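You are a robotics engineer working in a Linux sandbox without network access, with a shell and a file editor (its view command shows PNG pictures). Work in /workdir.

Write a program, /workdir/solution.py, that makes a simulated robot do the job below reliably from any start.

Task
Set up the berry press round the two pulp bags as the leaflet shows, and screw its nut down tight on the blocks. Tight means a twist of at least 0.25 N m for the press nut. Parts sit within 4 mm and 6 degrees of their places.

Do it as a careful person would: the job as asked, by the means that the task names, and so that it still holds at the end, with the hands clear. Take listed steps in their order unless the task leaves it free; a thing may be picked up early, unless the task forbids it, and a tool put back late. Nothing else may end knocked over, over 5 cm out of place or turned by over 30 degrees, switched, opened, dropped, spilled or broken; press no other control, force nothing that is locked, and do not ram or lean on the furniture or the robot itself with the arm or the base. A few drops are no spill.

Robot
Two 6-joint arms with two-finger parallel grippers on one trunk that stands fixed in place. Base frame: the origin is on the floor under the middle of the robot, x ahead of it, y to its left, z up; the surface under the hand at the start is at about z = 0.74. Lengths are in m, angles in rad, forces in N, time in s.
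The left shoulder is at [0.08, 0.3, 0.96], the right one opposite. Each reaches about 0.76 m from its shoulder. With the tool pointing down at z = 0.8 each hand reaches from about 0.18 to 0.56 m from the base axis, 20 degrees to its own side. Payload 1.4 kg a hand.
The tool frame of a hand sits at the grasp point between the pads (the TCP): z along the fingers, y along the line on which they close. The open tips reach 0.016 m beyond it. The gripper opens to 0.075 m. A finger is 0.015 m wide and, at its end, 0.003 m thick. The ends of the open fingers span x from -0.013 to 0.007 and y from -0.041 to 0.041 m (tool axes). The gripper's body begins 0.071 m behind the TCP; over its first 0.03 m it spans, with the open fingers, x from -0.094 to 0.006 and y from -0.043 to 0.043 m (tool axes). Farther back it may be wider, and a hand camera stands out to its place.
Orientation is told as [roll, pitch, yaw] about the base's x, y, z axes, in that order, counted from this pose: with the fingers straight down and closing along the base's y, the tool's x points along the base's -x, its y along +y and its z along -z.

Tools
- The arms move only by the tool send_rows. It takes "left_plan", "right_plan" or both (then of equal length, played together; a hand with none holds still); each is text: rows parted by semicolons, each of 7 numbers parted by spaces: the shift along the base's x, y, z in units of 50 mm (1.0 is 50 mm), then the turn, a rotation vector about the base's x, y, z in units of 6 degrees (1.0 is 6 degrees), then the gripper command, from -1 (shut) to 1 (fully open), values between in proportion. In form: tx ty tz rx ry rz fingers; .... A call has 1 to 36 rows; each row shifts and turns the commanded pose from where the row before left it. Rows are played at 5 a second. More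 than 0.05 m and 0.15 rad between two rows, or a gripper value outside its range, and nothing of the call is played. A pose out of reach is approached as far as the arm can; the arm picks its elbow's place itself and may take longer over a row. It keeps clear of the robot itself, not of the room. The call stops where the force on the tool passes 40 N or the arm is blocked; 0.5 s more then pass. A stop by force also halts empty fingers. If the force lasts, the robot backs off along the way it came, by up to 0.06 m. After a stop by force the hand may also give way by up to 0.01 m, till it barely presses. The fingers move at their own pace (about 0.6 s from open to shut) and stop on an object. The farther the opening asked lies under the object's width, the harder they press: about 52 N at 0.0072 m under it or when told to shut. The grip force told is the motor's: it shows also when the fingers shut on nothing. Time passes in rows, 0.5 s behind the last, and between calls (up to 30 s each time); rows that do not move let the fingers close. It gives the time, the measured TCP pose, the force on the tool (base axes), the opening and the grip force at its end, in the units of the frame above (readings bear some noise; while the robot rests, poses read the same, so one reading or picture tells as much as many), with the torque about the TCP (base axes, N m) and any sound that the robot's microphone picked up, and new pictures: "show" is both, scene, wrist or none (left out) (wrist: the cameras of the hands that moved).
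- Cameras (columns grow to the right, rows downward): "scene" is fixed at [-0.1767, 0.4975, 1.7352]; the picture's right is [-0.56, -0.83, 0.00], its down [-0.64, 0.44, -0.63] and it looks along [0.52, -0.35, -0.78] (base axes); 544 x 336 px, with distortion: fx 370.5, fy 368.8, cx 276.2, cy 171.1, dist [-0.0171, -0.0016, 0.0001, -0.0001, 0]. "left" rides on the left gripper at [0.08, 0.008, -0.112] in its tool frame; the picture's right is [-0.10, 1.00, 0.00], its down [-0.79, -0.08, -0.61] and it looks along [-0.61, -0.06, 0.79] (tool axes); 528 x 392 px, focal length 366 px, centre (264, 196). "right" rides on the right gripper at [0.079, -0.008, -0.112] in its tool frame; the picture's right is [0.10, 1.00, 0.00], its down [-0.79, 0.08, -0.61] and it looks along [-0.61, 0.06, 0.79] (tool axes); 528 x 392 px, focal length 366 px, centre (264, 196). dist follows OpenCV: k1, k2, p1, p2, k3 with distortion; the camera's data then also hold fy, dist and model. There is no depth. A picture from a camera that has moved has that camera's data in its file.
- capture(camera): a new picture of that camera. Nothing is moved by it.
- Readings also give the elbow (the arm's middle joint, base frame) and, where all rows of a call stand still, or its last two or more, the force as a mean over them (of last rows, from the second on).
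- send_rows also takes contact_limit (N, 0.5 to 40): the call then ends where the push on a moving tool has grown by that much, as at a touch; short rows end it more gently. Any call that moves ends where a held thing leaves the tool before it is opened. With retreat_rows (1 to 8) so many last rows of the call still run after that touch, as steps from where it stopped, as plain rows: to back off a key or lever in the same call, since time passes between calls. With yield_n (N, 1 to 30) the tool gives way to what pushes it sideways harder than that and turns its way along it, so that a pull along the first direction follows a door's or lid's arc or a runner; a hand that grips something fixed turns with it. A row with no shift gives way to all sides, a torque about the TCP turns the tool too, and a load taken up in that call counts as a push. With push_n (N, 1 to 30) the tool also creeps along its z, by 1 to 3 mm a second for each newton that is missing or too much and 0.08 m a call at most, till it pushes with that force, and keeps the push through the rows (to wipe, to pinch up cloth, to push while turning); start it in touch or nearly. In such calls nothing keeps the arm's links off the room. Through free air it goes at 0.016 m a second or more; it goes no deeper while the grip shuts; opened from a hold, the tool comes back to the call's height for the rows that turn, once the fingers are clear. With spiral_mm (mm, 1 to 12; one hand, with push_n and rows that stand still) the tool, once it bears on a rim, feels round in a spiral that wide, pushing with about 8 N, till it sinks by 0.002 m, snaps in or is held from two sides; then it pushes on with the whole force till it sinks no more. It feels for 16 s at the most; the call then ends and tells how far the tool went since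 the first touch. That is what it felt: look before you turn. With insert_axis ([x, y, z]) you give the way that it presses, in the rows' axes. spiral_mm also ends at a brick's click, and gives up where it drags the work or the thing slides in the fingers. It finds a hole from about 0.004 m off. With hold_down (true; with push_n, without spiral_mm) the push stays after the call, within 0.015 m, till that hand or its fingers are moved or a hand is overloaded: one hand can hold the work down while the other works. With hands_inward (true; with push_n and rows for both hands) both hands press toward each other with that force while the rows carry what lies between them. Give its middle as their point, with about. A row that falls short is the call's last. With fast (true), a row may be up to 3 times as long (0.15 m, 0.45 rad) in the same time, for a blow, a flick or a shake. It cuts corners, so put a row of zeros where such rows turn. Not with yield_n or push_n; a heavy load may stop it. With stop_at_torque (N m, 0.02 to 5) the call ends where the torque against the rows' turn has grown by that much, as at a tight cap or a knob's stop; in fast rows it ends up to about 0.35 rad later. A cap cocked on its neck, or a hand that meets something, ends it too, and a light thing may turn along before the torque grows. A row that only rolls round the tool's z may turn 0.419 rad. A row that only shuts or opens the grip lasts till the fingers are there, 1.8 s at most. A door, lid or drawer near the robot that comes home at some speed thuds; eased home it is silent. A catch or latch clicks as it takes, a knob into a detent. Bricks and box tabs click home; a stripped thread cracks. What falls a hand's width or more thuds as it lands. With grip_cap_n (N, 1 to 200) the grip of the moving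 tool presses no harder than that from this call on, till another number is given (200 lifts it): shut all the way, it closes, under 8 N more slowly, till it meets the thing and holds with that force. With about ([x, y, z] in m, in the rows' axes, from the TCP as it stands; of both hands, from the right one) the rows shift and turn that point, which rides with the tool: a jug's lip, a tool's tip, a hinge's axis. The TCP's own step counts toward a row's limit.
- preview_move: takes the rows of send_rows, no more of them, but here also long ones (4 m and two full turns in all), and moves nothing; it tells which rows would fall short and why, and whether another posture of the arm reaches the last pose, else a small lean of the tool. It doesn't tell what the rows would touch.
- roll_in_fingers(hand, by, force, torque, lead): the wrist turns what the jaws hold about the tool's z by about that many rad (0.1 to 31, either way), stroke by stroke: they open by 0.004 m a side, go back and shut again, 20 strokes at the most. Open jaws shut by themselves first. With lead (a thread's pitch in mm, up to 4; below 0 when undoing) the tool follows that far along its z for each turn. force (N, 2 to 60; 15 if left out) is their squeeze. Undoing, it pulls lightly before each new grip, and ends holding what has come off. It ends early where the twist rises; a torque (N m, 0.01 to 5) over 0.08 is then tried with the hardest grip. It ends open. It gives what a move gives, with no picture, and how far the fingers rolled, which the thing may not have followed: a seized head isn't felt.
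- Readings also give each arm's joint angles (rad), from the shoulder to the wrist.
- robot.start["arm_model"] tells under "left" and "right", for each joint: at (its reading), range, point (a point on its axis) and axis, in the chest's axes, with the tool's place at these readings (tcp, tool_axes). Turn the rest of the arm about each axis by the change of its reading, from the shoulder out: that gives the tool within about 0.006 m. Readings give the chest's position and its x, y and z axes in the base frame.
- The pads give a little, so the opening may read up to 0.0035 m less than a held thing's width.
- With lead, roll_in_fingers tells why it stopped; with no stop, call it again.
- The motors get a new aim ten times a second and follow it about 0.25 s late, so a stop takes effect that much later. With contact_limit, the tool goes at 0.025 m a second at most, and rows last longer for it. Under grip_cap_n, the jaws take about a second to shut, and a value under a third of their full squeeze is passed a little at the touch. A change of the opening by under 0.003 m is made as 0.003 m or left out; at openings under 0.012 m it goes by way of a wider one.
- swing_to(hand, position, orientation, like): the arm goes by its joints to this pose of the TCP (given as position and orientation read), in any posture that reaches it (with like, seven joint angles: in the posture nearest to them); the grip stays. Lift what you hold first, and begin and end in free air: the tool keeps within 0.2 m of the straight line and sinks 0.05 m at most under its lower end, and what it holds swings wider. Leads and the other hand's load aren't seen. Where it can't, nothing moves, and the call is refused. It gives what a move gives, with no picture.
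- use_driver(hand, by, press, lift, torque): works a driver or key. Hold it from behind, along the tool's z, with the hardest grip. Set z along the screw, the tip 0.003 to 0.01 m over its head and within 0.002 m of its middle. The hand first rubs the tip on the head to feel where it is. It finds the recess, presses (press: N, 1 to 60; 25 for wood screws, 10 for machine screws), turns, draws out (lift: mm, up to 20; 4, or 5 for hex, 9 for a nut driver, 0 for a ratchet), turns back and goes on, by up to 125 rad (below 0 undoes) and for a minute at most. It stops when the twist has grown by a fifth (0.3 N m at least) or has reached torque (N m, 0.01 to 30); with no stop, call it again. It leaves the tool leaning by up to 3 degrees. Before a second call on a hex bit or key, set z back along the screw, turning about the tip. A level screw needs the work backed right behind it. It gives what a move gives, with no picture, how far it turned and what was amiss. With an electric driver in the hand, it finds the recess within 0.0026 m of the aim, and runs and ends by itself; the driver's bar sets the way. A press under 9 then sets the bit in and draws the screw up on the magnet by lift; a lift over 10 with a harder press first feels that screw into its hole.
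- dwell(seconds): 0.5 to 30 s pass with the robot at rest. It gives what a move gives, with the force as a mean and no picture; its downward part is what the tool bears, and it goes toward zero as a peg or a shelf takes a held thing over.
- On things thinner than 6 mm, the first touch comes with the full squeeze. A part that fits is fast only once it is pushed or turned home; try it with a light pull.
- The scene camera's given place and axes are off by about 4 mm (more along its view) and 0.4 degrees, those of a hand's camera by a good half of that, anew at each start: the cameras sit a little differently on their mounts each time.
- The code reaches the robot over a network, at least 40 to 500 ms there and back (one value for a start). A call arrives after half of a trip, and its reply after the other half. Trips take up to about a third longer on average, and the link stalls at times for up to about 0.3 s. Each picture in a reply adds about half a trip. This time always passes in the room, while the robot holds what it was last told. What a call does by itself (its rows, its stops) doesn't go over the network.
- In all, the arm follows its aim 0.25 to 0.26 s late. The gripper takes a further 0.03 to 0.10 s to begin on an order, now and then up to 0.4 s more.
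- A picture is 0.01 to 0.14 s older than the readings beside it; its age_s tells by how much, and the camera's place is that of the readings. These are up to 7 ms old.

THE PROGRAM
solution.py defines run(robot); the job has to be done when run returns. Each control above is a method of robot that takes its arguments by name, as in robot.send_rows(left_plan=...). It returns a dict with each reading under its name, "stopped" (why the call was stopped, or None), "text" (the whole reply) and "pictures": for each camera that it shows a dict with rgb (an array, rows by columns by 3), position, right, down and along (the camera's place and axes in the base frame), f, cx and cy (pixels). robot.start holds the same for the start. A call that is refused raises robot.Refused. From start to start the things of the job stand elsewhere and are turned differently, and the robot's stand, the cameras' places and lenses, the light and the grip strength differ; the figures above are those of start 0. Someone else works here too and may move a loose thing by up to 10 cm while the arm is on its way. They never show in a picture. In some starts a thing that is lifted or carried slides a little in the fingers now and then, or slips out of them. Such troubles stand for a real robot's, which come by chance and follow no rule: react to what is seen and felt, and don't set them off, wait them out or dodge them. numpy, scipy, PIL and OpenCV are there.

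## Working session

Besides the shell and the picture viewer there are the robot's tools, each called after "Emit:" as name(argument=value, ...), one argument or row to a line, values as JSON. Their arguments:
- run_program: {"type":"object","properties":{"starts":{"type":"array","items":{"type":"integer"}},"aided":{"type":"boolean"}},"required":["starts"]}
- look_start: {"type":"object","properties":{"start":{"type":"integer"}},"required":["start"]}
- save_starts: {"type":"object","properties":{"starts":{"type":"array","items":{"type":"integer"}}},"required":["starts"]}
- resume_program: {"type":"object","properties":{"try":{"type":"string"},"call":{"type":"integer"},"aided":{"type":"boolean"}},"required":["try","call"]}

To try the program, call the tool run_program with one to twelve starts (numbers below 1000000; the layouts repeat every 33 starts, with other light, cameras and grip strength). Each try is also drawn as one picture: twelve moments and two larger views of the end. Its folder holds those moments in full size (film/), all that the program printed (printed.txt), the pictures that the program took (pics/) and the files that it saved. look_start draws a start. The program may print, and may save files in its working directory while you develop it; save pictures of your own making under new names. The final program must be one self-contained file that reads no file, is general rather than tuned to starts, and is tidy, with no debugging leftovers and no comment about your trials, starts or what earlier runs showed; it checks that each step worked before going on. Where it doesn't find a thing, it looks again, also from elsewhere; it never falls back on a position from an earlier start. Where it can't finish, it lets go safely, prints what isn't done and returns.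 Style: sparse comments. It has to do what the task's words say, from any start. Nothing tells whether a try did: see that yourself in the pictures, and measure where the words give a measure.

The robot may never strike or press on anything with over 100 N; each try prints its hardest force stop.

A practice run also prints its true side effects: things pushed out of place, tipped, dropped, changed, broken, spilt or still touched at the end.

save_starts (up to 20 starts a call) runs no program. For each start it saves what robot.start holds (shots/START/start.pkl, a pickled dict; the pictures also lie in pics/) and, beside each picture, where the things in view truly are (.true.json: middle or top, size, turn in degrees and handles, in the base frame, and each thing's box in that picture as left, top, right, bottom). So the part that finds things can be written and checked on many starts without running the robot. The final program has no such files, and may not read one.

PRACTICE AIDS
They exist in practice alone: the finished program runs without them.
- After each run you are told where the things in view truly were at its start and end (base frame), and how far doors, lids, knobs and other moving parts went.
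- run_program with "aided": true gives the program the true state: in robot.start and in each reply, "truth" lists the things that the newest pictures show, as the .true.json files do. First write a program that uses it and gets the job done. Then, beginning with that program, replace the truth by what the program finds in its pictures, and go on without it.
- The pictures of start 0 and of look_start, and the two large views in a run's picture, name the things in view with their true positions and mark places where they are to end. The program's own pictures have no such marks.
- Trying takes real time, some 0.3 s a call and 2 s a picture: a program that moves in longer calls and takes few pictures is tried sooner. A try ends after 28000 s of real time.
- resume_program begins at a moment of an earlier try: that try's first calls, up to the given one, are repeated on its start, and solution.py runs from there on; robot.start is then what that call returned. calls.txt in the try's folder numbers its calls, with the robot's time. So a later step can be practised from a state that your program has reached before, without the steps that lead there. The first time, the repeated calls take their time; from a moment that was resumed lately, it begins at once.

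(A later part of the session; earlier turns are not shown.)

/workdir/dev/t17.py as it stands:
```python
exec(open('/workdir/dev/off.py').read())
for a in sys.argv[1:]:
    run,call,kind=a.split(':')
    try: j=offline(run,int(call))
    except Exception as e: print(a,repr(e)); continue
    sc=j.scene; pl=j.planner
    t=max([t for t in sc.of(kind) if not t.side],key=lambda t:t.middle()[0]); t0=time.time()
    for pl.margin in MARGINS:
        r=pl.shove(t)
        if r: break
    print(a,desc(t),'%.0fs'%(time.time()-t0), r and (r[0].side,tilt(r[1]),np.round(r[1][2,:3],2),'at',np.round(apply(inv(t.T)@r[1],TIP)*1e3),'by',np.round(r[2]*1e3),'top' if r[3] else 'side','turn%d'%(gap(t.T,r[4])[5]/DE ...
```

```bash
cd /workdir && cat src/p90_plan.py
```

```text
# ---------------------------------------------------------------- planning

LIFT, BACK_OFF = 0.042 * UP, -0.042 * UP
TIP = np.array([0.002, 0, 0.014])
HAND = np.insert(np.vstack([SHAPES[name].verts for name in ("finger_a", "palm", "left_camera")]), 3, 1, 1).T
PICK_GAPS, RELEASE_GAP = (0.02, 0.011), 0.008
MARGINS = 0.003, 0.0013
SLIDING_FRICTION = 0.7
DRAG_FORCE = {kind: 5.5 + 2 * weight for kind, weight in WEIGHT.items()}
CRANK, CRANK_LIFT, TIP_LAG = np.array([0.044, 0, 0.016]), 0.028 * UP, 10 * DEG


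def contacts(kind):
    """Where fingertips may hold a thing: place, height of the tips, closing direction, width (mm) and cost."""
    if kind == "bag":
        for y, z in itertools.product(range(-32, 33, 8), (26, 34, 43)):
            outer = math.sqrt(62 ** 2 - max(abs(y) - 8, 0) ** 2)
            yield ((outer + 10) / 2, y, z), X, outer - 10, (y / 24) ** 2 + (z - 26) / 25 * (1 + (y / 16) ** 2)
    elif kind == "half":
        for a in STAVES * DEG:
            out = turn(UP, a) @ X
            yield 70.5 * out + 80.5 * UP, out, 8.6, a * a
    elif kind == "staple":
        for y, z in itertools.product(range(-12, 13, 3), (27, 32)):
            yield (0, y, z), X, 33.6, (y / 7) ** 2 + (z - 27) / 10
    elif kind == "board":
        for y, z in itertools.product(range(-30, 31, 10), (18, 23)):
            yield (34, y, z), X, 17.2, (y / 45) ** 2 + (z - 18) / 10
    elif kind == "block":
        for x, z in itertools.product(range(-45, 46, 9), (5, 11)):
            yield (x, 0, z), Y, 25.6, (x / 45) ** 2 + (z - 5) / 15
    elif kind == "nut":
        for a, z in itertools.product(range(-36, 37, 12), (10, 16)):
            yield (0, 0, z), turn(UP, a * DEG) @ Y, 33.8, (a / 50) ** 2 + (z - 10) / 15


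def upright_grips(kind):
    """Tool poses that close on the contacts from above, at every tilt, with their widths and costs."""
    tip = SHAPES["finger_a"].cloud(MM)[0]
    tip = tip[tip[:, 2] > -0.006] * (1, 0, 1)
    tilts = np.arange(-84, 85, 4 if kind == "staple" else 7)
    for (point, closing, width, cost), tilt, sign in itertools.product(contacts(kind), tilts, (1, -1)):
        y, z = sign * closing, turn(closing, tilt * DEG) @ -UP
        R = np.c_[np.cross(y, z), y, z]
        pad = tip @ R.T
        pad = pad[pad[:, 2] - pad[:, 2].min() < SHAPES[kind].hi[2] - point[2] * MM]
        place = np.multiply(point, MM) - np.r_[(pad.min(0) + pad.max(0))[:2] / 2, pad[:, 2].min()]
        if (np.abs(pad + place - SHAPES[kind].centre) < SHAPES[kind].hi - SHAPES[kind].centre).all(1).sum() > 80:
            yield pose(R, place), width * MM, cost + (tilt / 50) ** 2


def any_grips(kind):
    """Tool poses that pinch a thing between two facing surfaces, from any side, with their widths and costs."""
    shape, rng = SHAPES[kind], np.random.default_rng(0)
    P, N, _ = shape.cloud(shape.radius / 12)
    for i in rng.integers(len(P), size=6000):
        depth = (P[i] - P) @ N[i]
        facing = (N @ N[i] < -0.94) & (depth > 0.004) & (depth < WIDEST - 0.006) & (norm(P[i] - P - np.outer(depth, N[i])) < shape.radius / 16)
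        if facing.any():
            width, x = depth[facing].max(), unit(np.cross(N[i], rng.normal(size=3)))
            z, middle = np.cross(x, N[i]), P[i] - N[i] * width / 2
            yield pose(np.c_[x, N[i], z], middle - rng.uniform(0.005, 0.011) * z), width, (norm(middle - shape.balance) / 0.04) ** 2


class Grips:
    """Those of some tool poses, in a thing's own frame, at which the hand is clear of the thing."""

    def __init__(self, kind, rows, shifts=(0,)):
        self.T, self.width, self.cost = map(np.array, zip(*rows))
        for shift, (name, side) in itertools.product(shifts, (("finger_a", 1), ("finger_b", -1), ("palm", 0), ("left_camera", 0))):
            S = self.T @ pose(p=np.outer(self.width + RELEASE_GAP, side * Y / 2) + shift)
            free = SHAPES[kind].distance(apply(S, SHAPES[name].probes), 0.003).min(1) > 0.002
            self.T, self.width, self.cost = self.T[free], self.width[free], self.cost[free]


GRIPS = {kind: Grips(kind, upright_grips(kind)) for kind in WEIGHT}


def apart(shape, T, obstacles, far):
    """The least distance from a shape, at each of the poses T, to some (shape, pose) pairs."""
    least = np.full(len(T), far)
    for obstacle, S in obstacles:
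        M = inv(S) @ T
        c = apply(M, shape.centre)
        near = norm(c - np.clip(c, obstacle.lo, obstacle.hi)) < shape.radius + least
        if near.any():
            least[near] = np.minimum(least[near], obstacle.distance(apply(M[near], shape.probes), least[near].max()).min(1))
    return least


class Site:
    """A place to put a thing: its pose there, which may follow the estimate, and the way in as shifts from that pose.

    The thing may be let go at an offset, from which it drops or tips into its resting pose.
    """

    def __init__(self, rest, entry, side=None, cost=0.0, offset=pose()):
        self.rest, self.entry, self.side, self.cost, self.offset = rest, np.array(entry), side, cost, offset

    def where(self):
        return self.rest() @ self.offset


class Planner:
    def __init__(self, scene):
        self.scene, self.rng = scene, np.random.default_rng(0)
        self.margin, self.shunned = MARGINS[0], {arm: [] for arm in scene.arms}

    def obstacles(self, skip=()):
        return [(t.shape, t.where()) for t in self.scene.things if t not in skip] + [SHELF]

    def room(self, shape, T, obstacles, far, floor=TABLE):
        """Like apart(), but also minds the table top and the walls along its far and right edges."""
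        P = apply(T, shape.probes)
        (_, right), (back, _) = self.scene.table
        planes = np.min([P[..., 2] - floor, back - P[..., 0], P[..., 1] - right], 0).min(1)
        return np.minimum(planes, apart(shape, T, obstacles, far))

    def clearance(self, arm, q, opening, skip=(), far=0.015, others=(), load=None):
        """The free space round an arm and its load at each posture; `others` are further (shape, pose) pairs."""
        bodies = arm.bodies(q, opening)
        obstacles = self.obstacles([*skip, load]) + list(others)
        moving = bodies[:6] + ([(load.shape, bodies[2][1] @ load.T)] if load else [])
        least = np.full(len(q), far)
        for k, (shape, T) in enumerate(moving):
            own = [] if k in (4, 5) else bodies[6:] if k == 2 else bodies[5:]
            least = np.minimum(least, self.room(shape, T, obstacles + own, far, TABLE - 0.003 * (k < 2)))
        # the robot keeps off its own body by where it reads the hand to be
        *_, wrist, tool = arm.forward(q)
        return np.min([least] + [apart(shape, wrist if k == 4 else tool, [SHELF], far) for k, (shape, _) in enumerate(bodies[:5])], 0)

    def other_arm(self, arm):
        return [body for a in self.scene.arms if a is not arm for body in a.bodies(a.q, a.opening)]

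    def route(self, arm, goal, start=None):
        """The corners of a short clear joint path, or None."""
        start = arm.q if start is None else start
        opening = arm.opening if arm.load else max(arm.opening, arm.asked)
        free = lambda q: self.clearance(arm, q, opening, (), 0.025, self.other_arm(arm), arm.load)
        ends = np.minimum(free(np.array([start, goal])) * 0.6, 0.012) - 0.001
        over = lambda q, pull: [[]] + [[arm.raised(q, rise, pull, 0.5)] for rise in (0.025, 0.05, 0.08, 0.12, 0.17, 0.23)]
        ways = [a + b for pull in (0, 0.07) for a, b in itertools.product(over(start, pull), over(goal, pull))]
        plain = len(ways)
        for _ in range(150):
            via = [arm.raised(start + (goal - start) * t, self.rng.uniform(0, 0.22), self.rng.uniform(-0.04, 0.16), 0.6)
                   for t in (0, self.rng.uniform(0.2, 0.8), 1)]
            via = np.clip(via + self.rng.normal(0, 0.06, (3, 6)), arm.limits[:, 0] + 0.04, arm.limits[:, 1] - 0.04)
            ways.append(list(via[self.rng.random(3) < 0.7]))
        ways = [np.array([start, *way, goal]) for way in ways]
        lengths = [norm(np.diff(way, axis=0) * (0.5, 0.5, 0.35, 0.2, 0.15, 0.08)) for way in ways]
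        heights = [arm.forward(way)[3][:, 2, 3].mean() * bool(arm.load) for way in ways]
        order = np.argsort([length.sum() + 2 * heights[k] + 0.1 * (k >= plain) for k, length in enumerate(lengths)])
        for margin in (0.02, 0.008):
            for k in order:
                along = np.r_[0, np.cumsum(lengths[k] + 1e-9)]
                for step in (0.045, 0.009):
                    at = np.arange(step / 2, along[-1], step)
                    q = np.array([np.interp(at, along, column) for column in ways[k].T]).T
                    needed = np.minimum(np.minimum(ends[0] + 0.15 * at, ends[1] + 0.15 * (along[-1] - at)), margin)
                    if len(q) and (free(q) < needed).any():
                        break
                else:
                    return ways[k][1:]
        return None

    def way_out(self, arm):
        """A short straight move that frees a hand, upward if nothing is in the way."""
        ways = unit(np.vstack([UP, UP + self.rng.normal(size=(120, 3))]))
        q = arm.inverse(shifted(arm.forward(arm.q)[3], np.array([0.006, 0.014, 0.025, 0.04])[:, None, None] * ways), LEAST_BEND + 0.04)
        q = np.clip(q, arm.limits[:, 0] + 0.02, arm.limits[:, 1] - 0.02)
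        free = np.array([self.clearance(arm, step, arm.opening, (), 0.008, self.other_arm(arm), arm.load) for step in q])
        return q[:, np.argmax(free.sum(0) + 2 * free.min(0) + 0.15 * arm.forward(q[-1])[3][:, 2, 3])]

    def reach_cost(self, arm, at, shifts=(LIFT,)):
        """How hard it is to reach tool poses and to shift them, and those postures. Poses that went wrong cost more."""
        q = arm.reach(np.array([shifted(at, d) for d in (0, *shifts)]))
        slack = arm.slack(q).min(0)
        cost = np.where(slack > 0.04, np.maximum(1 - slack / 0.35, 0) ** 2, np.inf)
        for T in self.shunned[arm]:
            difference = (at - T)[..., :3, :] * [[4, 4, 4, 30], [4, 4, 4, 30], [4, 4, 4, 8]]
            cost += 2 * np.exp(-(difference ** 2).sum((-1, -2)))
        return cost, q

    def tightness(self, arm, postures, opening, skip=()):
        """The cost of the least clearance in each column of postures."""
        least = np.full(postures.shape[1], 0.015)
        for q in postures:
            live = least > self.margin
            if live.any():
                least[live] = np.minimum(least[live], self.clearance(arm, q[live], np.broadcast_to(opening, len(q))[live], skip))
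        return np.where(least > self.margin, 2.5 * (1 - least / 0.015) ** 2 + 6 * np.maximum(1 - least / 0.007, 0) ** 2, np.inf)

    def hold_costs(self, arm, thing, tools, width, shifts=(LIFT,), gaps=PICK_GAPS):
        """The cost of holding a thing at tool poses that are reached by some shifts, for each gap beside the fingers."""
        reach, q = self.reach_cost(arm, tools, shifts)
        q = np.concatenate([q, [q[0] + share * (q[1] - q[0]) for share in (0.25, 0.5)]])
        costs = np.full((len(gaps), len(tools)), np.inf)
        for k, spare in enumerate(gaps):
            ok = reach + k < costs.min(0)
            costs[k, ok] = reach[ok] + k + self.tightness(arm, q[:, ok], np.minimum(width[ok] + spare, WIDEST), [thing])
        return costs

    def grip_cost(self, arm, thing, site=None, at=None, among=slice(None)):
        """The cost of each grip for putting a thing at a site, or else for picking it up (were it `at` another pose)."""
        grips = GRIPS[thing.kind]
        tools = (site.where() if site else thing.where() if at is None else at) @ grips.T
        cost, way = np.full(len(tools), np.inf), (site.entry, [RELEASE_GAP]) if site else ()
        cost[among] = self.hold_costs(arm, thing, tools[among], grips.width[among], *way).min(0)
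        return cost + (site.cost if site else np.where(np.abs(tools[:, 2, 1]) < 0.27, grips.cost, np.inf))

    def landing(self, arm, sites):
        """The best of some sites for an arm's load as it now sits in the fingers."""
        if not sites:
            return None
        tools = np.array([site.where() for site in sites]) @ inv(arm.load.T)
        way = norm(gap(arm.hand(), tools) * np.repeat([3, 0.3], 3)) + [site.cost for site in sites]
        costs = {k: way[k] + self.hold_costs(arm, arm.load, tools[k:k + 1], np.array([arm.opening]), sites[k].entry, [RELEASE_GAP]).min()
                 for k in np.argsort(self.reach_cost(arm, tools)[0] + way)[:40]}
        best = min(costs, key=costs.get)
        return sites[best] if np.isfinite(costs[best]) else None

    def on_table(self, shape, T):
        (near, right), (back, left) = self.scene.table + [[0.015], [-0.015]]
        P = apply(T, shape.probes[::4])[..., :2]
        return ((P.min(-2) > (near, right)) & (P.max(-2) < (back, left))).all(-1)

    def may_drop(self, thing):
        """Whether there is only bare table under a thing."""
        T = shifted(thing.where(), np.linspace(0, TABLE - thing.middle()[2], 8)[:, None] * UP)
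        return self.on_table(thing.shape, T[0]) and apart(thing.shape, T, self.obstacles([thing]), 0.01).min() > 0.008

    def spots(self, thing):
        """Free places on the table where a thing could be put down for a new grip."""
        x, y, yaw = self.rng.uniform((0.24, -0.45, 0), (0.52, 0.45, 2 * math.pi), (1500, 3)).T
        rests = rests_of(thing.kind)
        own = max(rests, key=lambda rest: rest[2, :3] @ thing.where()[2, :3])
        T = flat(x, y, TABLE, yaw) @ np.array([rests[0], own] * (len(x) // 2))
        T = T[self.on_table(thing.shape, T)]
        T = T[apart(thing.shape, T, self.obstacles([thing]), 0.016) > 0.015][:500]
        return [Site(lambda S=S: S, [LIFT]) for S in T]

    def choose(self, things, sites, stands=()):
        """The next move toward one of the sites: arm, thing, grip and site, which may be a stop on the way."""
        arms = self.scene.arms
        picks = {(arm, t): self.grip_cost(arm, t) for arm in arms for t in things}
        puts = {(arm, s): self.grip_cost(arm, things[0], s) for arm in arms for s in sites}
        moves = [(picks[arm, t] + puts[arm, s], arm, t, s) for arm in arms for t in things for s in sites]
        cost, arm, thing, site = min(moves, key=lambda move: move[0].min())
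        best = cost.min(), (arm, thing, int(cost.argmin()), site)
        onward = {arm: np.min([puts[arm, s] for s in sites], 0) + GRIPS[thing.kind].cost for arm in arms}
        if best[0] > min(c.min() for c in onward.values()) + 3:
            for t in things:
                for spots in (stands, self.spots(t)):
                    stop = self.stopover(t, spots, {a: picks[a, t] for a in arms}, onward)
                    best = cheaper(best, stop)
                    if np.isfinite(stop[0]):
                        break
        return best[1] if np.isfinite(best[0]) else None

    def stopover(self, thing, spots, inward, onward):
        """The cheapest spot where a grip that can take the thing now gives way to one that can put it in its place."""
        grips, poses, stages = GRIPS[thing.kind], np.array([s.where() for s in spots]), []
        if not spots:
            return np.inf, None
        usable = np.any([(row @ grips.T @ HAND).min(1) > TABLE for row in np.unique(poses[:, 2].round(4), axis=0)], 0)
        for costs in (inward, onward):
            stage = {}
            for arm, cost in costs.items():
                among = np.argsort(np.where(usable, cost, np.inf))[:min(np.isfinite(cost[usable]).sum(), 20000 // len(spots))]
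                if len(among):
                    stage[arm] = among, cost[among] + self.reach_cost(arm, poses[:, None] @ grips.T[among])[0]
            if not stage:
                return np.inf, None
            stages.append(stage)
        way = 2 * norm(apply(poses, thing.shape.centre) - thing.middle()) + 1.5
        rough = way + sum(np.min([cost.min(1) for _, cost in stage.values()], 0) for stage in stages)
        best = np.inf, None
        for k in np.argsort(rough)[:30]:
            if rough[k] >= best[0] - 0.3:
                break
            first = {a: inward[a] + self.grip_cost(a, thing, spots[k], None, among) for a, (among, _) in stages[0].items()}
            second = [onward[a] - grips.cost + self.grip_cost(a, thing, None, poses[k], among) for a, (among, _) in stages[1].items()]
            arm = min(first, key=lambda a: first[a].min())
            total = first[arm].min() + np.min(second) + way[k]
            if total < best[0]:
                best = total, (arm, thing, int(first[arm].argmin()), spots[k])
        return best

    def vantages(self, arm, point, others=()):
        """Postures from which an arm's camera sees a point past the shut fingers, the easiest first."""
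        heading = azimuth(point - arm.foot)
        swing, dip, roll, distance = (a.ravel() for a in np.meshgrid(range(-60, 61, 15), range(25, 70, 14), (-40, 0, 40), (0.24, 0.3, 0.36)))
        sight = turn(UP, heading + swing * DEG) @ turn(Y, dip * DEG) @ np.c_[Y, UP, X] @ turn(UP, roll * DEG)
        q = arm.reach(pose(sight @ turn(X, -14 * DEG), point - distance[:, None] * sight[..., 2]) @ inv(arm.camera))
        q, distance = q[arm.slack(q) > 0.12], distance[arm.slack(q) > 0.12]
        ok = self.clearance(arm, q, np.zeros(len(q)), (), 0.036, self.other_arm(arm) + list(others)) > 0.035
        return q[ok][np.argsort(8 * distance[ok] + 0.3 * norm(q[ok] - arm.q))]

    def lookouts(self, arm, point):
        """Two postures from which an arm's camera has a free sight of a point, from different sides."""
        q = self.vantages(arm, point)
        if len(q):
            way = unit(arm.eye(q)[:, :3, 3] - point)
            ray = point + np.linspace(0.025, 0.2, 30)[:, None, None] * way
            free = np.min([shape.distance(apply(inv(T), ray), 0.01).min(0) for shape, T in self.obstacles()], 0) > 0.005
            q, way = q[free][:70], way[free][:70]
        return q[[0, np.argmin(way @ way[0])]] if len(q) else []

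    def watching(self, arm, thing, busy=None):
        """The posture from which an arm's camera sees most of a thing's edges; the other arm will be in posture `busy`."""
        other, best = next(a for a in self.scene.arms if a is not arm), (10, None)
        busy = other.q if busy is None else busy
        postures = self.vantages(arm, apply(thing.where(busy), thing.shape.centre), other.bodies(busy, other.opening))[:90]
        for q in postures[::max(len(postures) // 15, 1)]:
            shot = Shot(arm, arm.view, self.scene.arms)
            shot.stance = {arm: (q, 0.0), other: (busy, other.opening)}
            edge = self.scene.render(shot).edges(self.scene.things.index(thing), 3.0)
            best = better(best, (len(edge["points"]) if edge else 0, q))
        return best[1]

    def pokes(self, arm, points, swings, pitches, rolls):
        """Tool poses that put the shut fingertips on some points, for a range of hand attitudes (points by attitudes)."""
        swing, pitch, roll = (a.ravel() * DEG for a in np.meshgrid(swings, pitches, rolls))
        R = turn(UP, azimuth(points.mean(0) - arm.foot) + swing) @ turn(Y, -pitch) @ turn(UP, roll) @ DOWN
        return pose(R, points[:, None] - R @ TIP)

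    def stroke(self, nut, hard, last=None):
        """A clockwise push on a handle of the nut: arm, hand attitude, and the azimuths to start, touch and end at.

        A hard push is a short one, made with the side of the fingers so that they can't ride under the handle.
        """
        best = np.inf, None
        for arm, half_turn, behind in itertools.product(self.scene.arms, (0, math.pi), np.array([28, 36, 44]) * DEG):
            heading = azimuth(nut.T[:3, 3] - arm.foot)
            handle = heading + 55 * DEG + (yaw_of(nut.T) + half_turn - heading - 55 * DEG) % (2 * math.pi)
            end = handle - 30 * DEG if hard else heading + 45 * DEG
            if not hard and handle > heading + 235 * DEG:
                continue
            points = apply(flat(*nut.T[:3, 3], np.linspace(handle + behind, end, 6)), CRANK)
            tools = self.pokes(arm, points, range(-45, 46, 15) if hard else (0,), range(30, 73, 6), (0,))
            cost, q = self.reach_cost(arm, tools)
            cost = cost.max(0) + 3 * (tools[0, :, 2, 0] - 0.67) ** 2 + 2 * behind + (last not in (None, arm))
            cost += 12 * hard * (1 + tools[0, :, :3, 0] @ turn(UP, handle) @ -X / norm(tools[0, :, :2, 0]))
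            ok = np.isfinite(cost)
            cost[ok] += 0.3 * self.tightness(arm, np.array([q[0, 0], (2 * q[0, 0] + q[1, 0]) / 3])[:, ok], 0.0)
            ok = np.isfinite(cost)
            cost[ok] += 0.3 * self.tightness(arm, q[0][:, ok], 0.0, [nut])
            if cost.min() < best[0]:
                best = cost.min(), (arm, tools[0, cost.argmin(), :3, :3], handle + behind, handle + TIP_LAG, end)
        return best[1]

    def backing_cost(self, arm, thing, tools, width, gaps):
        return self.hold_costs(arm, thing, tools, width, [tools[:, :3, :3] @ BACK_OFF, LIFT], gaps).min(0)

    def unloading(self, arm, thing, grips):
        """The cheapest of some (cost, grip, width), with a pose over a free spot from which the thing tips most upright."""
        shape, count, best = thing.shape, 20000, (np.inf, None)
        ups, height, outcome = tipping(thing.kind)
        outcome = 4 * outcome + 40 * height
        tools = pose(random_turns(self.rng, count), self.rng.uniform((0.28, -0.45, TABLE + 0.04), (0.6, 0.45, TABLE + 0.04), (count, 3)))
        tools = tools[np.isfinite(self.reach_cost(arm, tools)[0])]
        lowest = (tools[:, 2, :3] @ HAND[:3]).min(1)
        for taking, grip, width in grips:
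            T = tools @ inv(grip)
            up, middle = ups.query(T[:, 2, :3])[1], apply(T, shape.balance)
            lower = middle[:, 2] - height[up] - TABLE - 0.004
            fall = np.maximum(lower - lowest - 0.03, 0)
            T = shifted(T, np.outer(fall - lower, UP))
            cost = taking + outcome[up] + np.where(fall < 0.03, 120 * fall, np.inf) + 2 * tools[:, 2, 1] ** 2
            cost += 20 * np.maximum(np.abs(norm(middle[:, :2] - arm.foot[:2]) - 0.42) - 0.06, 0)
            near = np.argsort(cost)[:80]
            near = near[(cost[near] < best[0] - 0.3) & self.on_table(shape, T[near])]
            free = apart(shape, T[near], self.obstacles([thing]), 0.05)
            cost[near] += 60 * (0.05 - free)
            near = near[free > 0.025][:15]
            if len(near):
                cost = cost[near] + self.backing_cost(arm, thing, T[near] @ grip, np.full(len(near), width), [RELEASE_GAP])
                best = cheaper(best, (cost.min(), (arm, grip, width, T[near[cost.argmin()]])))
        return best

    def righting(self, thing):
        """For a thing that has tumbled: arm, grip, width, and the pose to let it go in."""
        grips, plans = Grips(thing.kind, any_grips(thing.kind), (0, BACK_OFF / 3, BACK_OFF)), []
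        for arm in self.scene.arms:
            taking = grips.cost + self.backing_cost(arm, thing, thing.T @ grips.T, grips.width, PICK_GAPS)
            best = np.argsort(taking)[:min(np.isfinite(taking).sum(), 120)]
            plans.append(self.unloading(arm, thing, zip(taking[best], grips.T[best], grips.width[best])))
        return cheaper(*plans)[1]

    def touches(self, thing):
        """Where a fingertip can push a thing's side or draw its top along without tipping it: points, normals, directions."""
        T = thing.where()
        P, N, _ = thing.shape.cloud(0.006)
        P, N, middle = apply(T, P), N @ T[:3, :3].T, apply(T, thing.shape.balance)
        base = cv2.convexHull(np.float32(P[P[:, 2] < P[:, 2].min() + 0.002, :2]))
        top = P[(N[:, 2] > 0.9) & (P[:, 2] > P[:, 2].max() - 0.002)]
        within = lambda outline, point, margin=0: cv2.pointPolygonTest(outline, tuple(point[:2]), True) > margin
        if len(top) > 3:
            outline, centre = cv2.convexHull(np.float32(top[:, :2])), top.mean(0)
            long = np.linalg.svd(top - centre, full_matrices=False)[2][0]
            aside = ((top - centre) @ long).max() - 0.016
            for way, along in itertools.product(turn(UP, np.arange(0, 360, 15) * DEG) @ X, (0, -aside, aside) if aside > 0.01 else (0,)):
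                points = [centre + along * long - back * way for back in np.arange(0, 0.04, 0.002)]
                firm = [point for point in points if within(outline, point, 0.004)
                        and within(base, 0.8 * point + 0.2 * middle + SLIDING_FRICTION * (point[2] - TABLE) * way)]
                yield from ((point, UP, way) for point in firm[:1])
        sides = np.flatnonzero((np.abs(N[:, 2]) < 0.2) & (np.abs(P[:, 2] - min(TABLE + 0.02, P[:, 2].max() - 0.003)) < 0.004))
        for k, slant in itertools.product(self.rng.permutation(sides)[:40], (-20, 0, 20)):
            if not within(base, P[k] + 0.012 * N[k]):
                yield P[k], N[k], turn(UP, slant * DEG) @ unit(N[k] * (-1, -1, 0))

    def slides(self, thing):
        """The clear poses that a thing takes as a fingertip moves it over the table, each with its touch and travel."""
        point, normal, way = map(np.array, zip(*self.touches(thing)))
        shape, obstacles, step = thing.shape, self.obstacles([thing]), 0.01
        T, live = np.repeat(thing.where()[None], len(point), 0), np.full(len(point), True)
        least = min(apart(shape, T[:1], obstacles, 0.02)[0] - 0.002, 0.012)
        span = np.where(normal[:, 2] > 0.9, 1, 0.55 * shape.radius)[:, None] ** 2
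        for n in range(1, 21):
            middle = apply(T, shape.balance)
            lever = (point + (n - 1) * step * way - middle) * (1, 1, 0)
            shift = step * unit(span * way + lever * (lever * way).sum(1, keepdims=True))
            spin = np.cross(lever, shift) / span
            share = step / norm(shift + np.cross(spin, lever))[:, None]
            R = rot(spin * share) @ T[:, :3, :3]
            T = pose(R, middle + shift * share - R @ shape.balance)
            facing = (R @ thing.where()[:3, :3].T @ normal[..., None])[..., 0]
            live &= ((facing[:, 2] > 0.9) | ((facing * shift).sum(1) < -0.75 * step)) & self.on_table(shape, T)
            live[live] = apart(shape, T[live], obstacles, 0.02) > least
            yield from ((T[k], point[k], normal[k], n * step * way[k]) for k in np.flatnonzero(live) if n % 2 == 0)

    def shove(self, thing):
        """How to bring a thing within reach: arm, first tool pose, its shift, whether it is on top, and the outcome."""
        slides, grips, arms = list(self.slides(thing)), GRIPS[thing.kind], self.scene.arms
        T = np.array([thing.where()] + [slide[0] for slide in slides])
        tools = T[:, None] @ grips.T[np.argsort(grips.cost * self.rng.random(len(grips.T)))[:80]]
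        reach = np.min([self.reach_cost(arm, tools)[0] for arm in arms], 0)
        far = np.min([norm(apply(T, thing.shape.centre)[:, :2] - arm.foot[:2]) for arm in arms], 0)
        remote = 5 * np.minimum(np.sort(reach)[:, :20], 2).mean(1) + 10 * np.maximum(far - 0.5, 0)
        rough = remote[1:] + [6 * norm(slide[3]) for slide in slides] - 40 * apart(thing.shape, T[1:], self.obstacles([thing]), 0.04)
        best = np.inf, None
        for k in np.argsort(rough)[:150]:
            (end, point, normal, shift), options = slides[k], []
            if rough[k] > best[0] - 1.5:
                break
            on_top = normal[2] > 0.9
            for arm in arms:
                first = point + 0.016 * normal * (not on_top)
                tools = self.pokes(arm, np.linspace(first, point + shift, 6), range(-30, 31, 15), range(12, 67, 6), range(-120, 121, 30))
                # only a pad draws a thing along, and it touches only if the finger stands steeper than its back
                tools = tools[:, np.abs(tools[0, :, 2, 1]) < -1.05 * tools[0, :, 2, 2]] if on_top else tools
                cost, q = self.reach_cost(arm, tools)
                cost = cost.max(0) + 0.5 * (1 + tools[0, :, 2, 2]) + 50 * (point[2] - TABLE) * on_top
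                pressed = q[0] + arm.give(q[0], TIP, min(0.4 * DRAG_FORCE[thing.kind], 90 * (point[2] - TABLE - 0.005)) * on_top)
                for postures, skip in ((q[:, 0], [thing] * int(on_top)), (np.concatenate([pressed, q[1, -1:]]), [thing])):
                    ok = rough[k] + cost < best[0]
                    cost[ok] += self.tightness(arm, postures[:, ok], 0.0, skip)
                options.append((rough[k] + cost.min(), (arm, tools[0, cost.argmin()], point + shift - first, on_top, end)))
            cost, plan = cheaper(*options)
            if cost < best[0]:
                grip = min(self.grip_cost(arm, thing, at=end).min() for arm in arms)
                cost += 0.5 * min(grip, 12 if remote[k + 1] < remote[0] - 0.3 else np.inf)
                best = cheaper(best, (cost, plan))
        return best[1]
```

```bash
cd /workdir && export OMP_NUM_THREADS=1 OPENBLAS_NUM_THREADS=1 && cat dev/off.py && (timeout 500 python3 dev/t17.py 035_start143:269:block 026_start110:229:block 025_start21:210:block > /tmp/a.txt 2>&1 & timeout 500 python3 dev/t17.py 026_start126:33:bag 026_start121:50:bag 026_start109:40:bag 025_start26:28:bag > /tmp/b.txt 2>&1; wait); cat /tmp/a.txt /tmp/b.txt
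```

```text
exec(open('/workdir/dev/dbg.py').read())
def offline(run, call):
    run=glob.glob('/workdir/runs/'+run+'*')[0]
    class R: pass
    r=R(); r.start=pickle.load(open(run+'/start.pkl','rb')); r.Refused=Exception
    os.makedirs('/tmp/off',exist_ok=True); os.chdir('/tmp/off')
    j=Dbg(r); j.load(run+'/st/%03d.pkl'%call,False); j.run=run; j.mot=pickle.load(open(run+'/mot.pkl','rb')); os.chdir('/workdir')
    for a in j.arms: j.driver.shot(a,r.start['pictures'][a.side])
    return j
def lows(j,arm,q,op):
    for (sh,T),n in zip(arm.bodies(q,op),'fa fb palm cam wrist fore upper'.split()):
        P=apply(T,sh.probes); near=min((sh2.distance(apply(inv(S),P),0.05).min(),k) for k,(sh2,S) in enumerate(j.planner.obstacles()))
        print(n,'low %.1f'%((P[:,2].min()-TABLE)*1e3),'near %.1f'%(near[0]*1e3),(j.scene.things+[None])[near[1]] and j.scene.things[near[1]].kind,end=' | ')
    print()
def stance(j,n):
    for m in j.mot:
        if m['n']<=n: j.arms[m['side']=='right'].q=m['q']
def shot_at(j,n,side,op=None):
    stance(j,n); arm=j.arms[side=='right']
    if op is not None: arm.opening=op
    pic=dict(pickle.load(open(j.run+'/start.pkl','rb'))['pictures'][side]); pic['rgb']=cv2.imread(j.run+'/ov/%03d_%s_raw.jpg'%(n,side))[...,::-1].copy()
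    j.driver.shot(arm,pic); j.driver.shot(arm,pic)
    return j.driver.shot(arm,pic)
def zoom(j,sh,t,z,size=440):
    u,v=sh.view.project(apply(inv(sh.arm.eye(sh.stance[sh.arm][0])),t.middle()))
    return cv2.getRectSubPix(picture(j.scene,sh,z),(size,size),(u*z,v*z))
035_start143:269:block block(754,-74,753 y-60 l0) 9s ('right', 60, array([-0.75, -0.43, -0.5 ]), 'at', array([-39.,   4.,  26.]), 'by', array([-100., -173.,    0.]), 'top', 'turn0', 'slack 0.07')
026_start110:229:block block(754,-75,753 y-60 l0) 2s ('right', 60, array([-0.75, -0.43, -0.5 ]), 'at', array([-39.,   6.,  26.]), 'by', array([-141., -141.,    0.]), 'top', 'turn0', 'slack 0.11')
025_start21:210:block block(744,-136,753 y-60 l0) 4s ('right', 48, array([ 0.37,  0.64, -0.67]), 'at', array([ 0.,  8., 26.]), 'by', array([-173., -100.,    0.]), 'top', 'turn0', 'slack 0.23')
026_start126:33:bag bag(685,-64,771 y174 l0) 2s ('right', 54, array([-0.7 , -0.4 , -0.59]), 'at', array([ 25., -33.,  62.]), 'by', array([-113., -113.,    0.]), 'top', 'turn0', 'slack 0.40')
026_start121:50:bag bag(602,-138,771 y18 l0) 85s ('right', 36, array([-0.29, -0.51, -0.81]), 'at', array([42., 14., 62.]), 'by', array([ -31., -116.,    0.]), 'top', 'turn0', 'slack 0.79')
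026_start109:40:bag bag(618,-160,771 y179 l0) 24s ('right', 36, array([-0.59,  0.  , -0.81]), 'at', array([ 20., -75.,  20.]), 'by', array([ 15., -32.,   1.]), 'side', 'turn-10', 'slack 0.53')
025_start26:28:bag bag(692,-232,771 y-2 l0) 53s ('right', 42, array([-0.33, -0.58, -0.74]), 'at', array([-5., 26., 17.]), 'by', array([76., -3.,  1.]), 'side', 'turn-40', 'slack 0.55')
```

```bash
cd /workdir && cat src/p5_arm.py src/p6_drive.py src/p1_base.py
```

```text
# ---------------------------------------------------------------- the arms

BASE, OFFSET, GAIN, SAG, TOOL, MOUNT, DRIFT = (slice(i, i + 6) for i in range(0, 42, 6))
CALIBRATION_SPREAD = np.r_[[3 * MM] * 3, [0.008] * 3, [0.012] * 6, [0.008] * 6, [0.02] * 6, [3 * MM] * 3, [0.04] * 3,
                           [2.5 * MM] * 3, [0.005] * 3, 0.001, 0.0015, 0.0015, 0.003, 0.003, 0.003]
LEAST_BEND = 0.27
STIFFNESS = np.array([330, 250, 250, 16.5, 16.5, 10])
WEIGHT = dict(bag=2.8, half=1.4, staple=0.4, board=0.5, block=0.4, nut=2.0)


class Arm:
    """Kinematics of one arm, as it reads itself and as it truly stands (by the calibration found so far)."""

    def __init__(self, start, side):
        model, joints = start["arm_model"][side], [0, 1, 3, 4, 5, 6]
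        self.side, self.sign = side, 1 if side == "left" else -1
        self.limits, self.home = np.array(model["range"])[joints], np.array(model["at"])[joints]
        p, roll = np.array(model["point"])[joints], np.array(model["axis"][6])
        wrist = p[5] + roll * ((p[4] - p[5]) @ roll)
        self.foot = np.r_[p[0, :2], p[1, 2]] + start["chest position"]
        self.lengths = norm(p[1, :2] - p[0, :2]), norm(p[2] - p[1]), norm(p[3] - p[2]), norm(wrist - p[3])
        self.straight = self.home[2] - math.acos(unit(p[2] - p[1]) @ unit(p[3] - p[2]))
        self.wrist = np.array(model["tool_axes"]) @ (wrist - model["tcp"])
        self.limits[2, 0], self.limits[4] = self.straight + LEAST_BEND, (0.25, math.pi - 0.25)
        self.calibration = np.zeros(42)
        self.update(start)
        self.camera = inv(self.read) @ camera_pose(start["pictures"][side])
        self.command, self.bias, self.adrift, self.asked = self.q.copy(), np.zeros(6), 0.0, self.opening
        self.load = self.view = None

    def own(self, q):
        """This arm's version of a posture given for the left arm."""
        return np.array(q) if self.sign > 0 else np.multiply(q, (-1, 1, 1, 1, -1, -1)) + (0, 0, 0, 0, math.pi, 0)

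    def update(self, reply):
        R = Rotation.from_euler("xyz", reply[self.side + "_orientation"]).as_matrix() @ DOWN
        self.read = pose(R, reply[self.side + "_position"])
        self.q, self.opening = self.inverse(self.read), reply[self.side + "_opening"]

    def forward(self, q):
        """Poses of the upper arm, forearm, wrist and tool."""
        q1, q2, q3, q4, q5, q6 = np.moveaxis(q, -1, 0)
        yaw = turn(UP, q1)
        upper, fore, wrist = (yaw @ turn(Y, a) for a in (q2, q2 + q3 - self.straight, q2 + q3 + q4 - math.pi))
        tool = wrist @ turn(X, math.pi / 2 - q5) @ turn(UP, -q6) @ DOWN
        steps = np.array([yaw[..., 0], upper[..., 2], fore[..., 2], -wrist[..., 2]])
        p = self.foot + np.cumsum((steps.T * self.lengths).T, 0)
        return np.array([pose(upper, p[0]), pose(fore, p[1]), pose(wrist, p[3]), pose(tool, p[3] - tool @ self.wrist)])

    def inverse(self, T, least_bend=0.0):
        out, upper, fore, drop = self.lengths
        w = apply(T, self.wrist) - self.foot
        q1 = np.arctan2(w[..., 1], w[..., 0])
        M = turn(UP, -q1) @ T[..., :3, :3] @ DOWN
        pitch = np.arctan2(M[..., 0, 2], M[..., 2, 2])
        r, z = norm(w[..., :2]) - out + drop * np.sin(pitch), w[..., 2] + drop * np.cos(pitch)
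        bend = np.arccos(np.clip((r * r + z * z - upper ** 2 - fore ** 2) / (2 * upper * fore), -1, math.cos(least_bend)))
        q2, q3 = np.arctan2(r, z) - np.arctan2(fore * np.sin(bend), upper + fore * np.cos(bend)), bend + self.straight
        return np.stack([q1, q2, q3, pitch + math.pi - q2 - q3, np.arccos(np.clip(-M[..., 1, 2], -1, 1)),
                         -np.arctan2(M[..., 1, 0], M[..., 1, 1])], -1)

    def misreading(self, q, c):
        upper, fore, wrist, tool = self.forward(q)
        weight = apply(tool, np.array([-0.044, 0, -0.08]))
        lever = [np.cross(F[..., :3, k], weight - F[..., :3, 3])[..., 2] for F, k in ((upper, 1), (fore, 1), (wrist, 1), (wrist, 0))]
        lever = np.stack([0 * lever[0]] + lever + [0.1 * tool[..., 2, 1]], -1)
        return c[..., OFFSET] + c[..., DRIFT] + c[..., GAIN] * (q - self.home) + c[..., SAG] * lever

    def ends(self, c):
        return nudged(pose(p=self.foot), c[..., BASE]) @ pose(p=-self.foot), nudged(pose(), c[..., TOOL])

    def links(self, q, c=None):
        c = self.calibration if c is None else c
        base, tool = self.ends(c)
        links = base @ self.forward(q + self.misreading(q, c))
        links[3] = links[3] @ tool
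        return links

    def hand(self, q=None):
        return self.links(self.q if q is None else q)[3]

    def eye(self, q, c=None):
        c = self.calibration if c is None else c
        return self.links(q, c)[3] @ nudged(self.camera, c[..., MOUNT])

    def reach(self, T):
        """The joint readings at which the hand truly has pose T."""
        base, tool = self.ends(self.calibration)
        q = self.inverse(inv(base) @ T @ inv(tool), 0.1)
        return q - self.misreading(q - self.misreading(q, self.calibration), self.calibration)

    def give(self, q, point, force):
        """How far the joints give way to a downward force at a point of the tool."""
        height = apply(self.forward(q[..., None, :] + np.vstack([np.zeros(6), np.eye(6) * 1e-5]))[3], point)[..., 2]
        return force * (height[..., :1] - height[..., 1:]) * 1e5 / STIFFNESS

    def sag(self, q):
        return self.give(q, apply(self.load.T, self.load.shape.centre), WEIGHT[self.load.kind]) if self.load else 0.0

    def slack(self, q):
        return np.minimum(q - self.limits[:, 0], self.limits[:, 1] - q).min(-1)

    def raised(self, q, rise, pull=0.0, least_bend=LEAST_BEND + 0.04):
        """The posture with the hand that much higher and nearer to the shoulder, as far as the joints allow."""
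        shift = rise * UP - pull * np.array([math.cos(q[0]), math.sin(q[0]), 0])
        return np.clip(self.inverse(shifted(self.forward(q)[3], shift), least_bend), self.limits[:, 0] + 0.04, self.limits[:, 1] - 0.04)

    def bodies(self, q, opening):
        upper, fore, wrist, tool = self.links(q)
        finger = np.multiply.outer(opening / 2, Y)
        parts = [("finger_a", tool @ pose(p=finger)), ("finger_b", tool @ pose(p=-finger)), ("palm", tool),
                 (self.side + "_camera", tool), ("wrist", wrist), ("link", fore), ("link", upper)]
        return [(SHAPES[name], T) for name, T in parts]


# ---------------------------------------------------------------- moving

WIDEST = 0.075
STICTION = np.array([1.4, 3.2, 1.5, 8.8, 8, 9.6]) * 1e-3


class Shot:
    """A wrist picture, with how both arms stood when it was taken."""

    def __init__(self, arm, view, arms):
        self.arm, self.view = arm, view
        self.stance = {a: (a.q.copy(), a.opening) for a in arms}
        self.eye = arm.eye(arm.q)


class Driver:
    """Plays joint paths as rows, leading each joint by what its friction takes away."""

    def __init__(self, robot):
        self.robot = robot
        self.arms = [Arm(robot.start, side) for side in SIDES]
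        self.tone = {arm: table_tone(robot.start["pictures"][arm.side]["rgb"]) for arm in self.arms}

    def shot(self, arm, picture):
        tone = self.tone[arm]
        self.tone[arm] = tone + (table_tone(picture["rgb"], tone) - tone) * (0.4, 0.4, 1)
        arm.view = View(picture, self.tone[arm])
        return Shot(arm, arm.view, self.arms)

    def capture(self, arm):
        return self.shot(arm, self.robot.capture(camera=arm.side)["pictures"][arm.side])

    def paced(self, arm, corners, pace, origin=None):
        """Joint positions, one a row, from the origin (or where the arm is) through the corners, easing in and out."""
        corners = np.vstack([arm.q if origin is None else origin, corners])
        fine = np.vstack([np.linspace(a, b, 8, endpoint=False) for a, b in zip(corners, corners[1:])] + [corners[-1]])
        tool = arm.forward(fine)[3]
        step = gap(tool[:-1], tool[1:])
        effort = np.max([norm(step[:, :3]), norm(step[:, 3:]) * 0.28, np.abs(np.diff(fine, axis=0)).max(1) * 0.28], 0)
        along = np.r_[0, np.cumsum(effort + 1e-9)]
        count = math.ceil(along[-1] / pace)
        speed = np.minimum(np.minimum(np.arange(count + 2), np.arange(count + 2)[::-1]) + 1, 3) if count > 2 else np.ones(count)
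        at = np.cumsum(speed) / speed.sum() * along[-1]
        return np.array([np.interp(at, along, column) for column in fine.T]).T

    def play(self, paths, hold=2, free=True, look=False, **options):
        """Returns the reply, with "halted" telling whether the paths were cut short, and the pictures as "shots".

        What a free move misses by is learned: after a halt as an error in the commanded pose, else as the joints' bias.
        """
        length, commands = max(map(len, paths.values())) + hold, {}
        for arm, path in paths.items():
            before = np.vstack([[arm.q] * 4, path])[:len(path)]
            lead = STICTION * np.tanh((path - before) / (0.55 * STICTION + 0.001)) - arm.bias - arm.sag(path)
            command = np.clip(arm.inverse(arm.forward(path + lead)[3], LEAST_BEND + 0.005), arm.limits[:, 0] + 0.005, arm.limits[:, 1] - 0.005)
            commands[arm] = command[np.minimum(np.arange(length), len(path) - 1)]
        reply = self.send(commands, look, **options)
        for arm, path in paths.items():
            if free and not reply["halted"]:
                error = arm.q - path[-1]
                arm.command = arm.command + arm.adrift * error
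                arm.bias = np.clip(arm.bias + 0.5 * (1 - arm.adrift) * error, -0.03, 0.03)
                arm.adrift *= 0.6
        return reply

    def send(self, commands, look=False, **options):
        rows = {}
        for arm, command in commands.items():
            tool = arm.forward(np.vstack([arm.command, command]))[3]
            rows[arm] = gap(tool[:-1], tool[1:])
        split = np.max([np.ceil(np.maximum(norm(r[:, :3]) / 0.049, norm(r[:, 3:]) / 0.148) + 1e-9) for r in rows.values()], 0)
        for arm, r in rows.items():
            r = np.repeat(r / split[:, None], split.astype(int), 0) / np.repeat([0.05, 6 * DEG], 3)
            rows[arm] = [" ".join("%.5f" % v for v in [*row, 2 * arm.asked / WIDEST - 1]) for row in r]
        for first in range(0, int(split.sum()), 36):
            plans = {arm.side + "_plan": ";".join(r[first:first + 36]) for arm, r in rows.items()}
            show = "wrist" if look and first + 36 >= split.sum() else "none"
            try:
                reply = dict(self.robot.send_rows(show=show, **plans, **options))
            except self.robot.Refused as refusal:
                raise Setback(f"a move was refused: {refusal}")
            reply["halted"] = bool(reply["stopped"]) or "out of reach" in reply["text"]
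            if reply["halted"]:
                break
        for arm in self.arms:
            arm.update(reply)
        for arm, command in commands.items():
            arm.command, arm.adrift = (arm.q, 1.0) if reply["halted"] else (command[-1], arm.adrift)
        pictures = reply.get("pictures") or {}
        reply["shots"] = [self.shot(arm, pictures[arm.side]) if arm.side in pictures else self.capture(arm)
                          for arm in commands if look]
        return reply

    def jaws(self, arm, opening, rows=2, **options):
        arm.asked = min(opening, WIDEST)
        return self.send({arm: np.array([arm.command] * rows)}, **options)
"""Sets up the berry press as its leaflet shows, and screws the nut down.

Models of the parts are matched to the edges in the wrist pictures. One Kalman filter keeps the parts' poses
and the arms' calibration, and every grip and path is chosen by checking reach and clearance against them.
"""
import itertools
import math

import cv2
import numpy as np
from scipy.linalg import block_diag
from scipy.ndimage import gaussian_filter
from scipy.spatial import cKDTree
from scipy.spatial.transform import Rotation

MM = 1e-3
DEG = math.pi / 180
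TABLE = 0.74
SIDES = ("left", "right")
X, Y, UP = np.eye(3)
DOWN = np.diag([-1.0, 1.0, -1.0])


class Setback(Exception):
    """A step went wrong in a way that a fresh look and a new try may mend."""


def better(*options):
    return max(options, key=lambda option: option[0])


def cheaper(*options):
    return min(options, key=lambda option: option[0])


# ---------------------------------------------------------------- geometry

def rot(v):
    v = np.array(v, float)
    return Rotation.from_rotvec(v.reshape(-1, 3)).as_matrix().reshape(v.shape + (3,))


def turn(axis, angle):
    K = np.cross(np.eye(3), axis)
    return np.eye(3) + np.multiply.outer(np.sin(angle), K) + np.multiply.outer(1 - np.cos(angle), K @ K)


def rotvec(R):
    return Rotation.from_matrix(R.reshape(-1, 3, 3)).as_rotvec().reshape(R.shape[:-1])


def pose(R=np.eye(3), p=(0, 0, 0)):
    T = np.zeros(np.broadcast_shapes(R.shape[:-2], np.shape(p)[:-1]) + (4, 4))
    T[..., :3, :3], T[..., :3, 3], T[..., 3, 3] = R, p, 1
    return T


def flat(x, y, z, yaw=0.0):
    return pose(turn(UP, yaw), np.stack(np.broadcast_arrays(x, y, z), -1))


def inv(T):
    R = T[..., :3, :3].swapaxes(-1, -2)
    return pose(R, -(R @ T[..., :3, 3:])[..., 0])


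def apply(T, P):
    return P @ T[..., :3, :3].swapaxes(-1, -2) + (T[..., :3, 3] if np.ndim(P) == 1 else T[..., None, :3, 3])


def shifted(T, d):
    return pose(T[..., :3, :3], T[..., :3, 3] + d)


def nudged(T, d):
    return pose(rot(d[..., 3:]) @ T[..., :3, :3], T[..., :3, 3] + d[..., :3])


def gap(A, B):
    """The shift and turn that take pose A to pose B."""
    return np.concatenate([B[..., :3, 3] - A[..., :3, 3], rotvec(B[..., :3, :3] @ A[..., :3, :3].swapaxes(-1, -2))], -1)


def between(A, B, count):
    return nudged(A, np.linspace(0, 1, count)[:, None] * gap(A, B))


def azimuth(v):
    return math.atan2(v[1], v[0])


def yaw_of(T):
    return azimuth(T[:, 0])


def lean_of(T):
    return math.acos(np.clip(T[2, 2], -1, 1))


def wrap(a):
    return (a + math.pi) % (2 * math.pi) - math.pi


def norm(v):
    return np.linalg.norm(v, axis=-1)


def unit(v):
    return v / np.maximum(norm(v), 1e-12)[..., None]


def carried(arm):
    """Takes a twist about one point to the same twist about a point `arm` away."""
    A = np.eye(6)
    A[:3, 3:] = np.cross(arm, np.eye(3))
    return A


def spread(shift, angle):
    return np.diag(np.r_[np.broadcast_to(shift, 3) * MM, np.broadcast_to(angle, 3) * DEG] ** 2)
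```

```bash
cd /workdir && export OMP_NUM_THREADS=1 OPENBLAS_NUM_THREADS=1 && cat dev/t4.py && (KINDS="block" timeout 550 python3 dev/t4.py 4 11 21 > /tmp/a.txt 2>&1 & KINDS="block" timeout 550 python3 dev/t4.py -4 11 21 > /tmp/b.txt 2>&1; wait); cat /tmp/a.txt /tmp/b.txt
```

```text
exec(open('/workdir/dev/dbg.py').read())
L=pickle.load(open('/workdir/dev/layouts.pkl','rb'))
KNOWN={0:(.49,.03),4:(.49,-.07),2:(.59,-.02),32:(.54,.13),7:(.44,-.07),11:(.54,.03),12:(.49,-.12),20:(.49,.03),26:(.54,-.07),31:(.54,-.07)}
class Ideal(Job):
    def __init__(s,n,dx):
        class R: start=pickle.load(open(f'/workdir/shots/{n}/start.pkl','rb'))
        super().__init__(R); sc=s.scene; s.out=[]
        for a in s.arms: a.q=a.own(TOUR[0]); a.opening=a.asked=0.0; a.calibration[0]=-dx
        px,py=np.round((L[n]['press']-(0.49,0.03))/0.05)*0.05+(0.49,0.03)
        pr=sc.add('press',flat(px,py,TABLE),STANDING); sc.table=np.array([(0.2,-0.65),(0.95,0.62)])
        for t in L[n]['things']:
            k=KIND[t['name']]; sc.add(k,flat(*t['centre'][:2],t['foot_top_z'][0],t['yaw']*DEG)@pose(p=-SHAPES[k].centre*(1,1,0)),STANDING)
        C=np.array([(px+a,py+b) for a in(-.05,0,.05) for b in(-.05,0,.05)]); C=C[np.argsort(norm(C-L[n]['press']))]
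        d=apart(pr.shape,flat(*C.T,TABLE),[(t.shape,t.T) for t in sc.things[1:]],0.01)
        pr.T=flat(*KNOWN.get(n,C[np.argmax(d>0.006)]),TABLE)
    def pick(s,arm,t,G,w,*a):
        g=int(np.abs(GRIPS[t.kind].T-G).sum((1,2)).argmin()); s.cur=t,g; s.cost=s.planner.grip_cost(arm,t,among=[g])[g]
    def put(s,arm,sites):
        (t,g),site=s.cur,sites[0]; c=s.planner.grip_cost(arm,t,site,among=[g])[g]
        s.out.append('%s%s%s%d(%.0f,%.0f)'%(t.kind[:3],('+%.1f'%site.cost if site.cost else '') if site.side else '~',arm.side[0].upper(),tilt(GRIPS[t.kind].T[g]),s.cost,c)); t.T=site.rest()
    def forget(s,t): pass
    def survey(s): pass
    def shove(s,t):
        t0=time.time(); r=s.planner.shove(t)
        if r: s.out.append('%s%s(%d,%d,tilt%d,turn%d,%.0fs)'%('DRAG' if r[3] else 'PUSH',r[0].side[0],*r[2][:2]*1e3,tilt(r[1]),gap(t.T,r[4])[5]/DEG,time.time()-t0)); t.T=r[4]
        return bool(r)
    def set_upright(s,t):
        t0=time.time(); r=s.planner.righting(t)
        if r:
            a,G,w,T=r; ups,h,o=tipping(t.kind); k=ups.query(T[2,:3])[1]; R0=min(rests_of(t.kind),key=lambda R:abs(upset(t.kind,R[2,:3])-o[k]))
            s.out.append('RIGHT%s(w%d,tilt%d->%d,close%.1f,lean%d->%d,fall%d,%.0fs)'%(a.side[0],w*1e3,tilt(t.T@G),tilt(T@G),(T@G)[2,1],upset(t.kind,T[2,:3])/DEG,o[k]/DEG,(apply(T,t.shape.verts)[:,2].min()-TABLE)*1e3,time.time()-t0))
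            t.T=flat(*apply(T,t.shape.centre)[:2],TABLE,yaw_of(T))@R0
        return bool(r)
def solve(n,dx):
    j=Ideal(n,dx); t0=time.time()
    for kind in PLACES:
        if kind not in os.environ.get('KINDS',kind):
            for t,sd in zip(j.scene.of(kind),(1,-1)): t.T=place_of(j.scene,kind,sd); t.side=sd
            while free_sides(j.scene,kind): sd=free_sides(j.scene,kind)[0]; j.scene.add(kind,place_of(j.scene,kind,sd),STANDING).side=sd
            continue
        for _ in range(9):
            if not free_sides(j.scene,kind): break
            loose=[t for t in j.scene.of(kind) if not t.side]
            if not loose: j.out.append(kind+'?'); break
            try: j.install(kind)
            except Setback as e:
                j.out.append('%s-FAIL%s'%(kind.upper(),[int(np.isfinite(j.planner.grip_cost(a,t)).sum()) for t in loose for a in j.arms]))
                sd=free_sides(j.scene,kind)[0]; loose[0].T=place_of(j.scene,kind,sd); loose[0].side=sd
        else: j.out.append('LOOP')
    print(n,j.scene.things[0].T[:2,3],' '.join(j.out),'%.0fs'%(time.time()-t0),flush=True); return j
if __name__=='__main__':
    for n in sys.argv[2:]: solve(int(n),float(sys.argv[1])*MM)
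11 [0.54 0.03] blo+3.0R35(2,4) DRAGr(-141,-141,tilt60,turn0,2s) bloR21(2,1) 21s
21 [ 0.54 -0.02] blo+3.0R49(2,4) DRAGr(-173,-100,tilt60,turn0,4s) blo+2.4R28(1,3) 23s
11 [0.54 0.03] bloR42(2,1) DRAGr(-173,-100,tilt60,turn0,3s) blo+2.4R35(2,3) 23s
21 [ 0.54 -0.02] bloR56(3,1) DRAGr(-173,-100,tilt60,turn0,7s) blo+2.4R21(1,3) 27s
```

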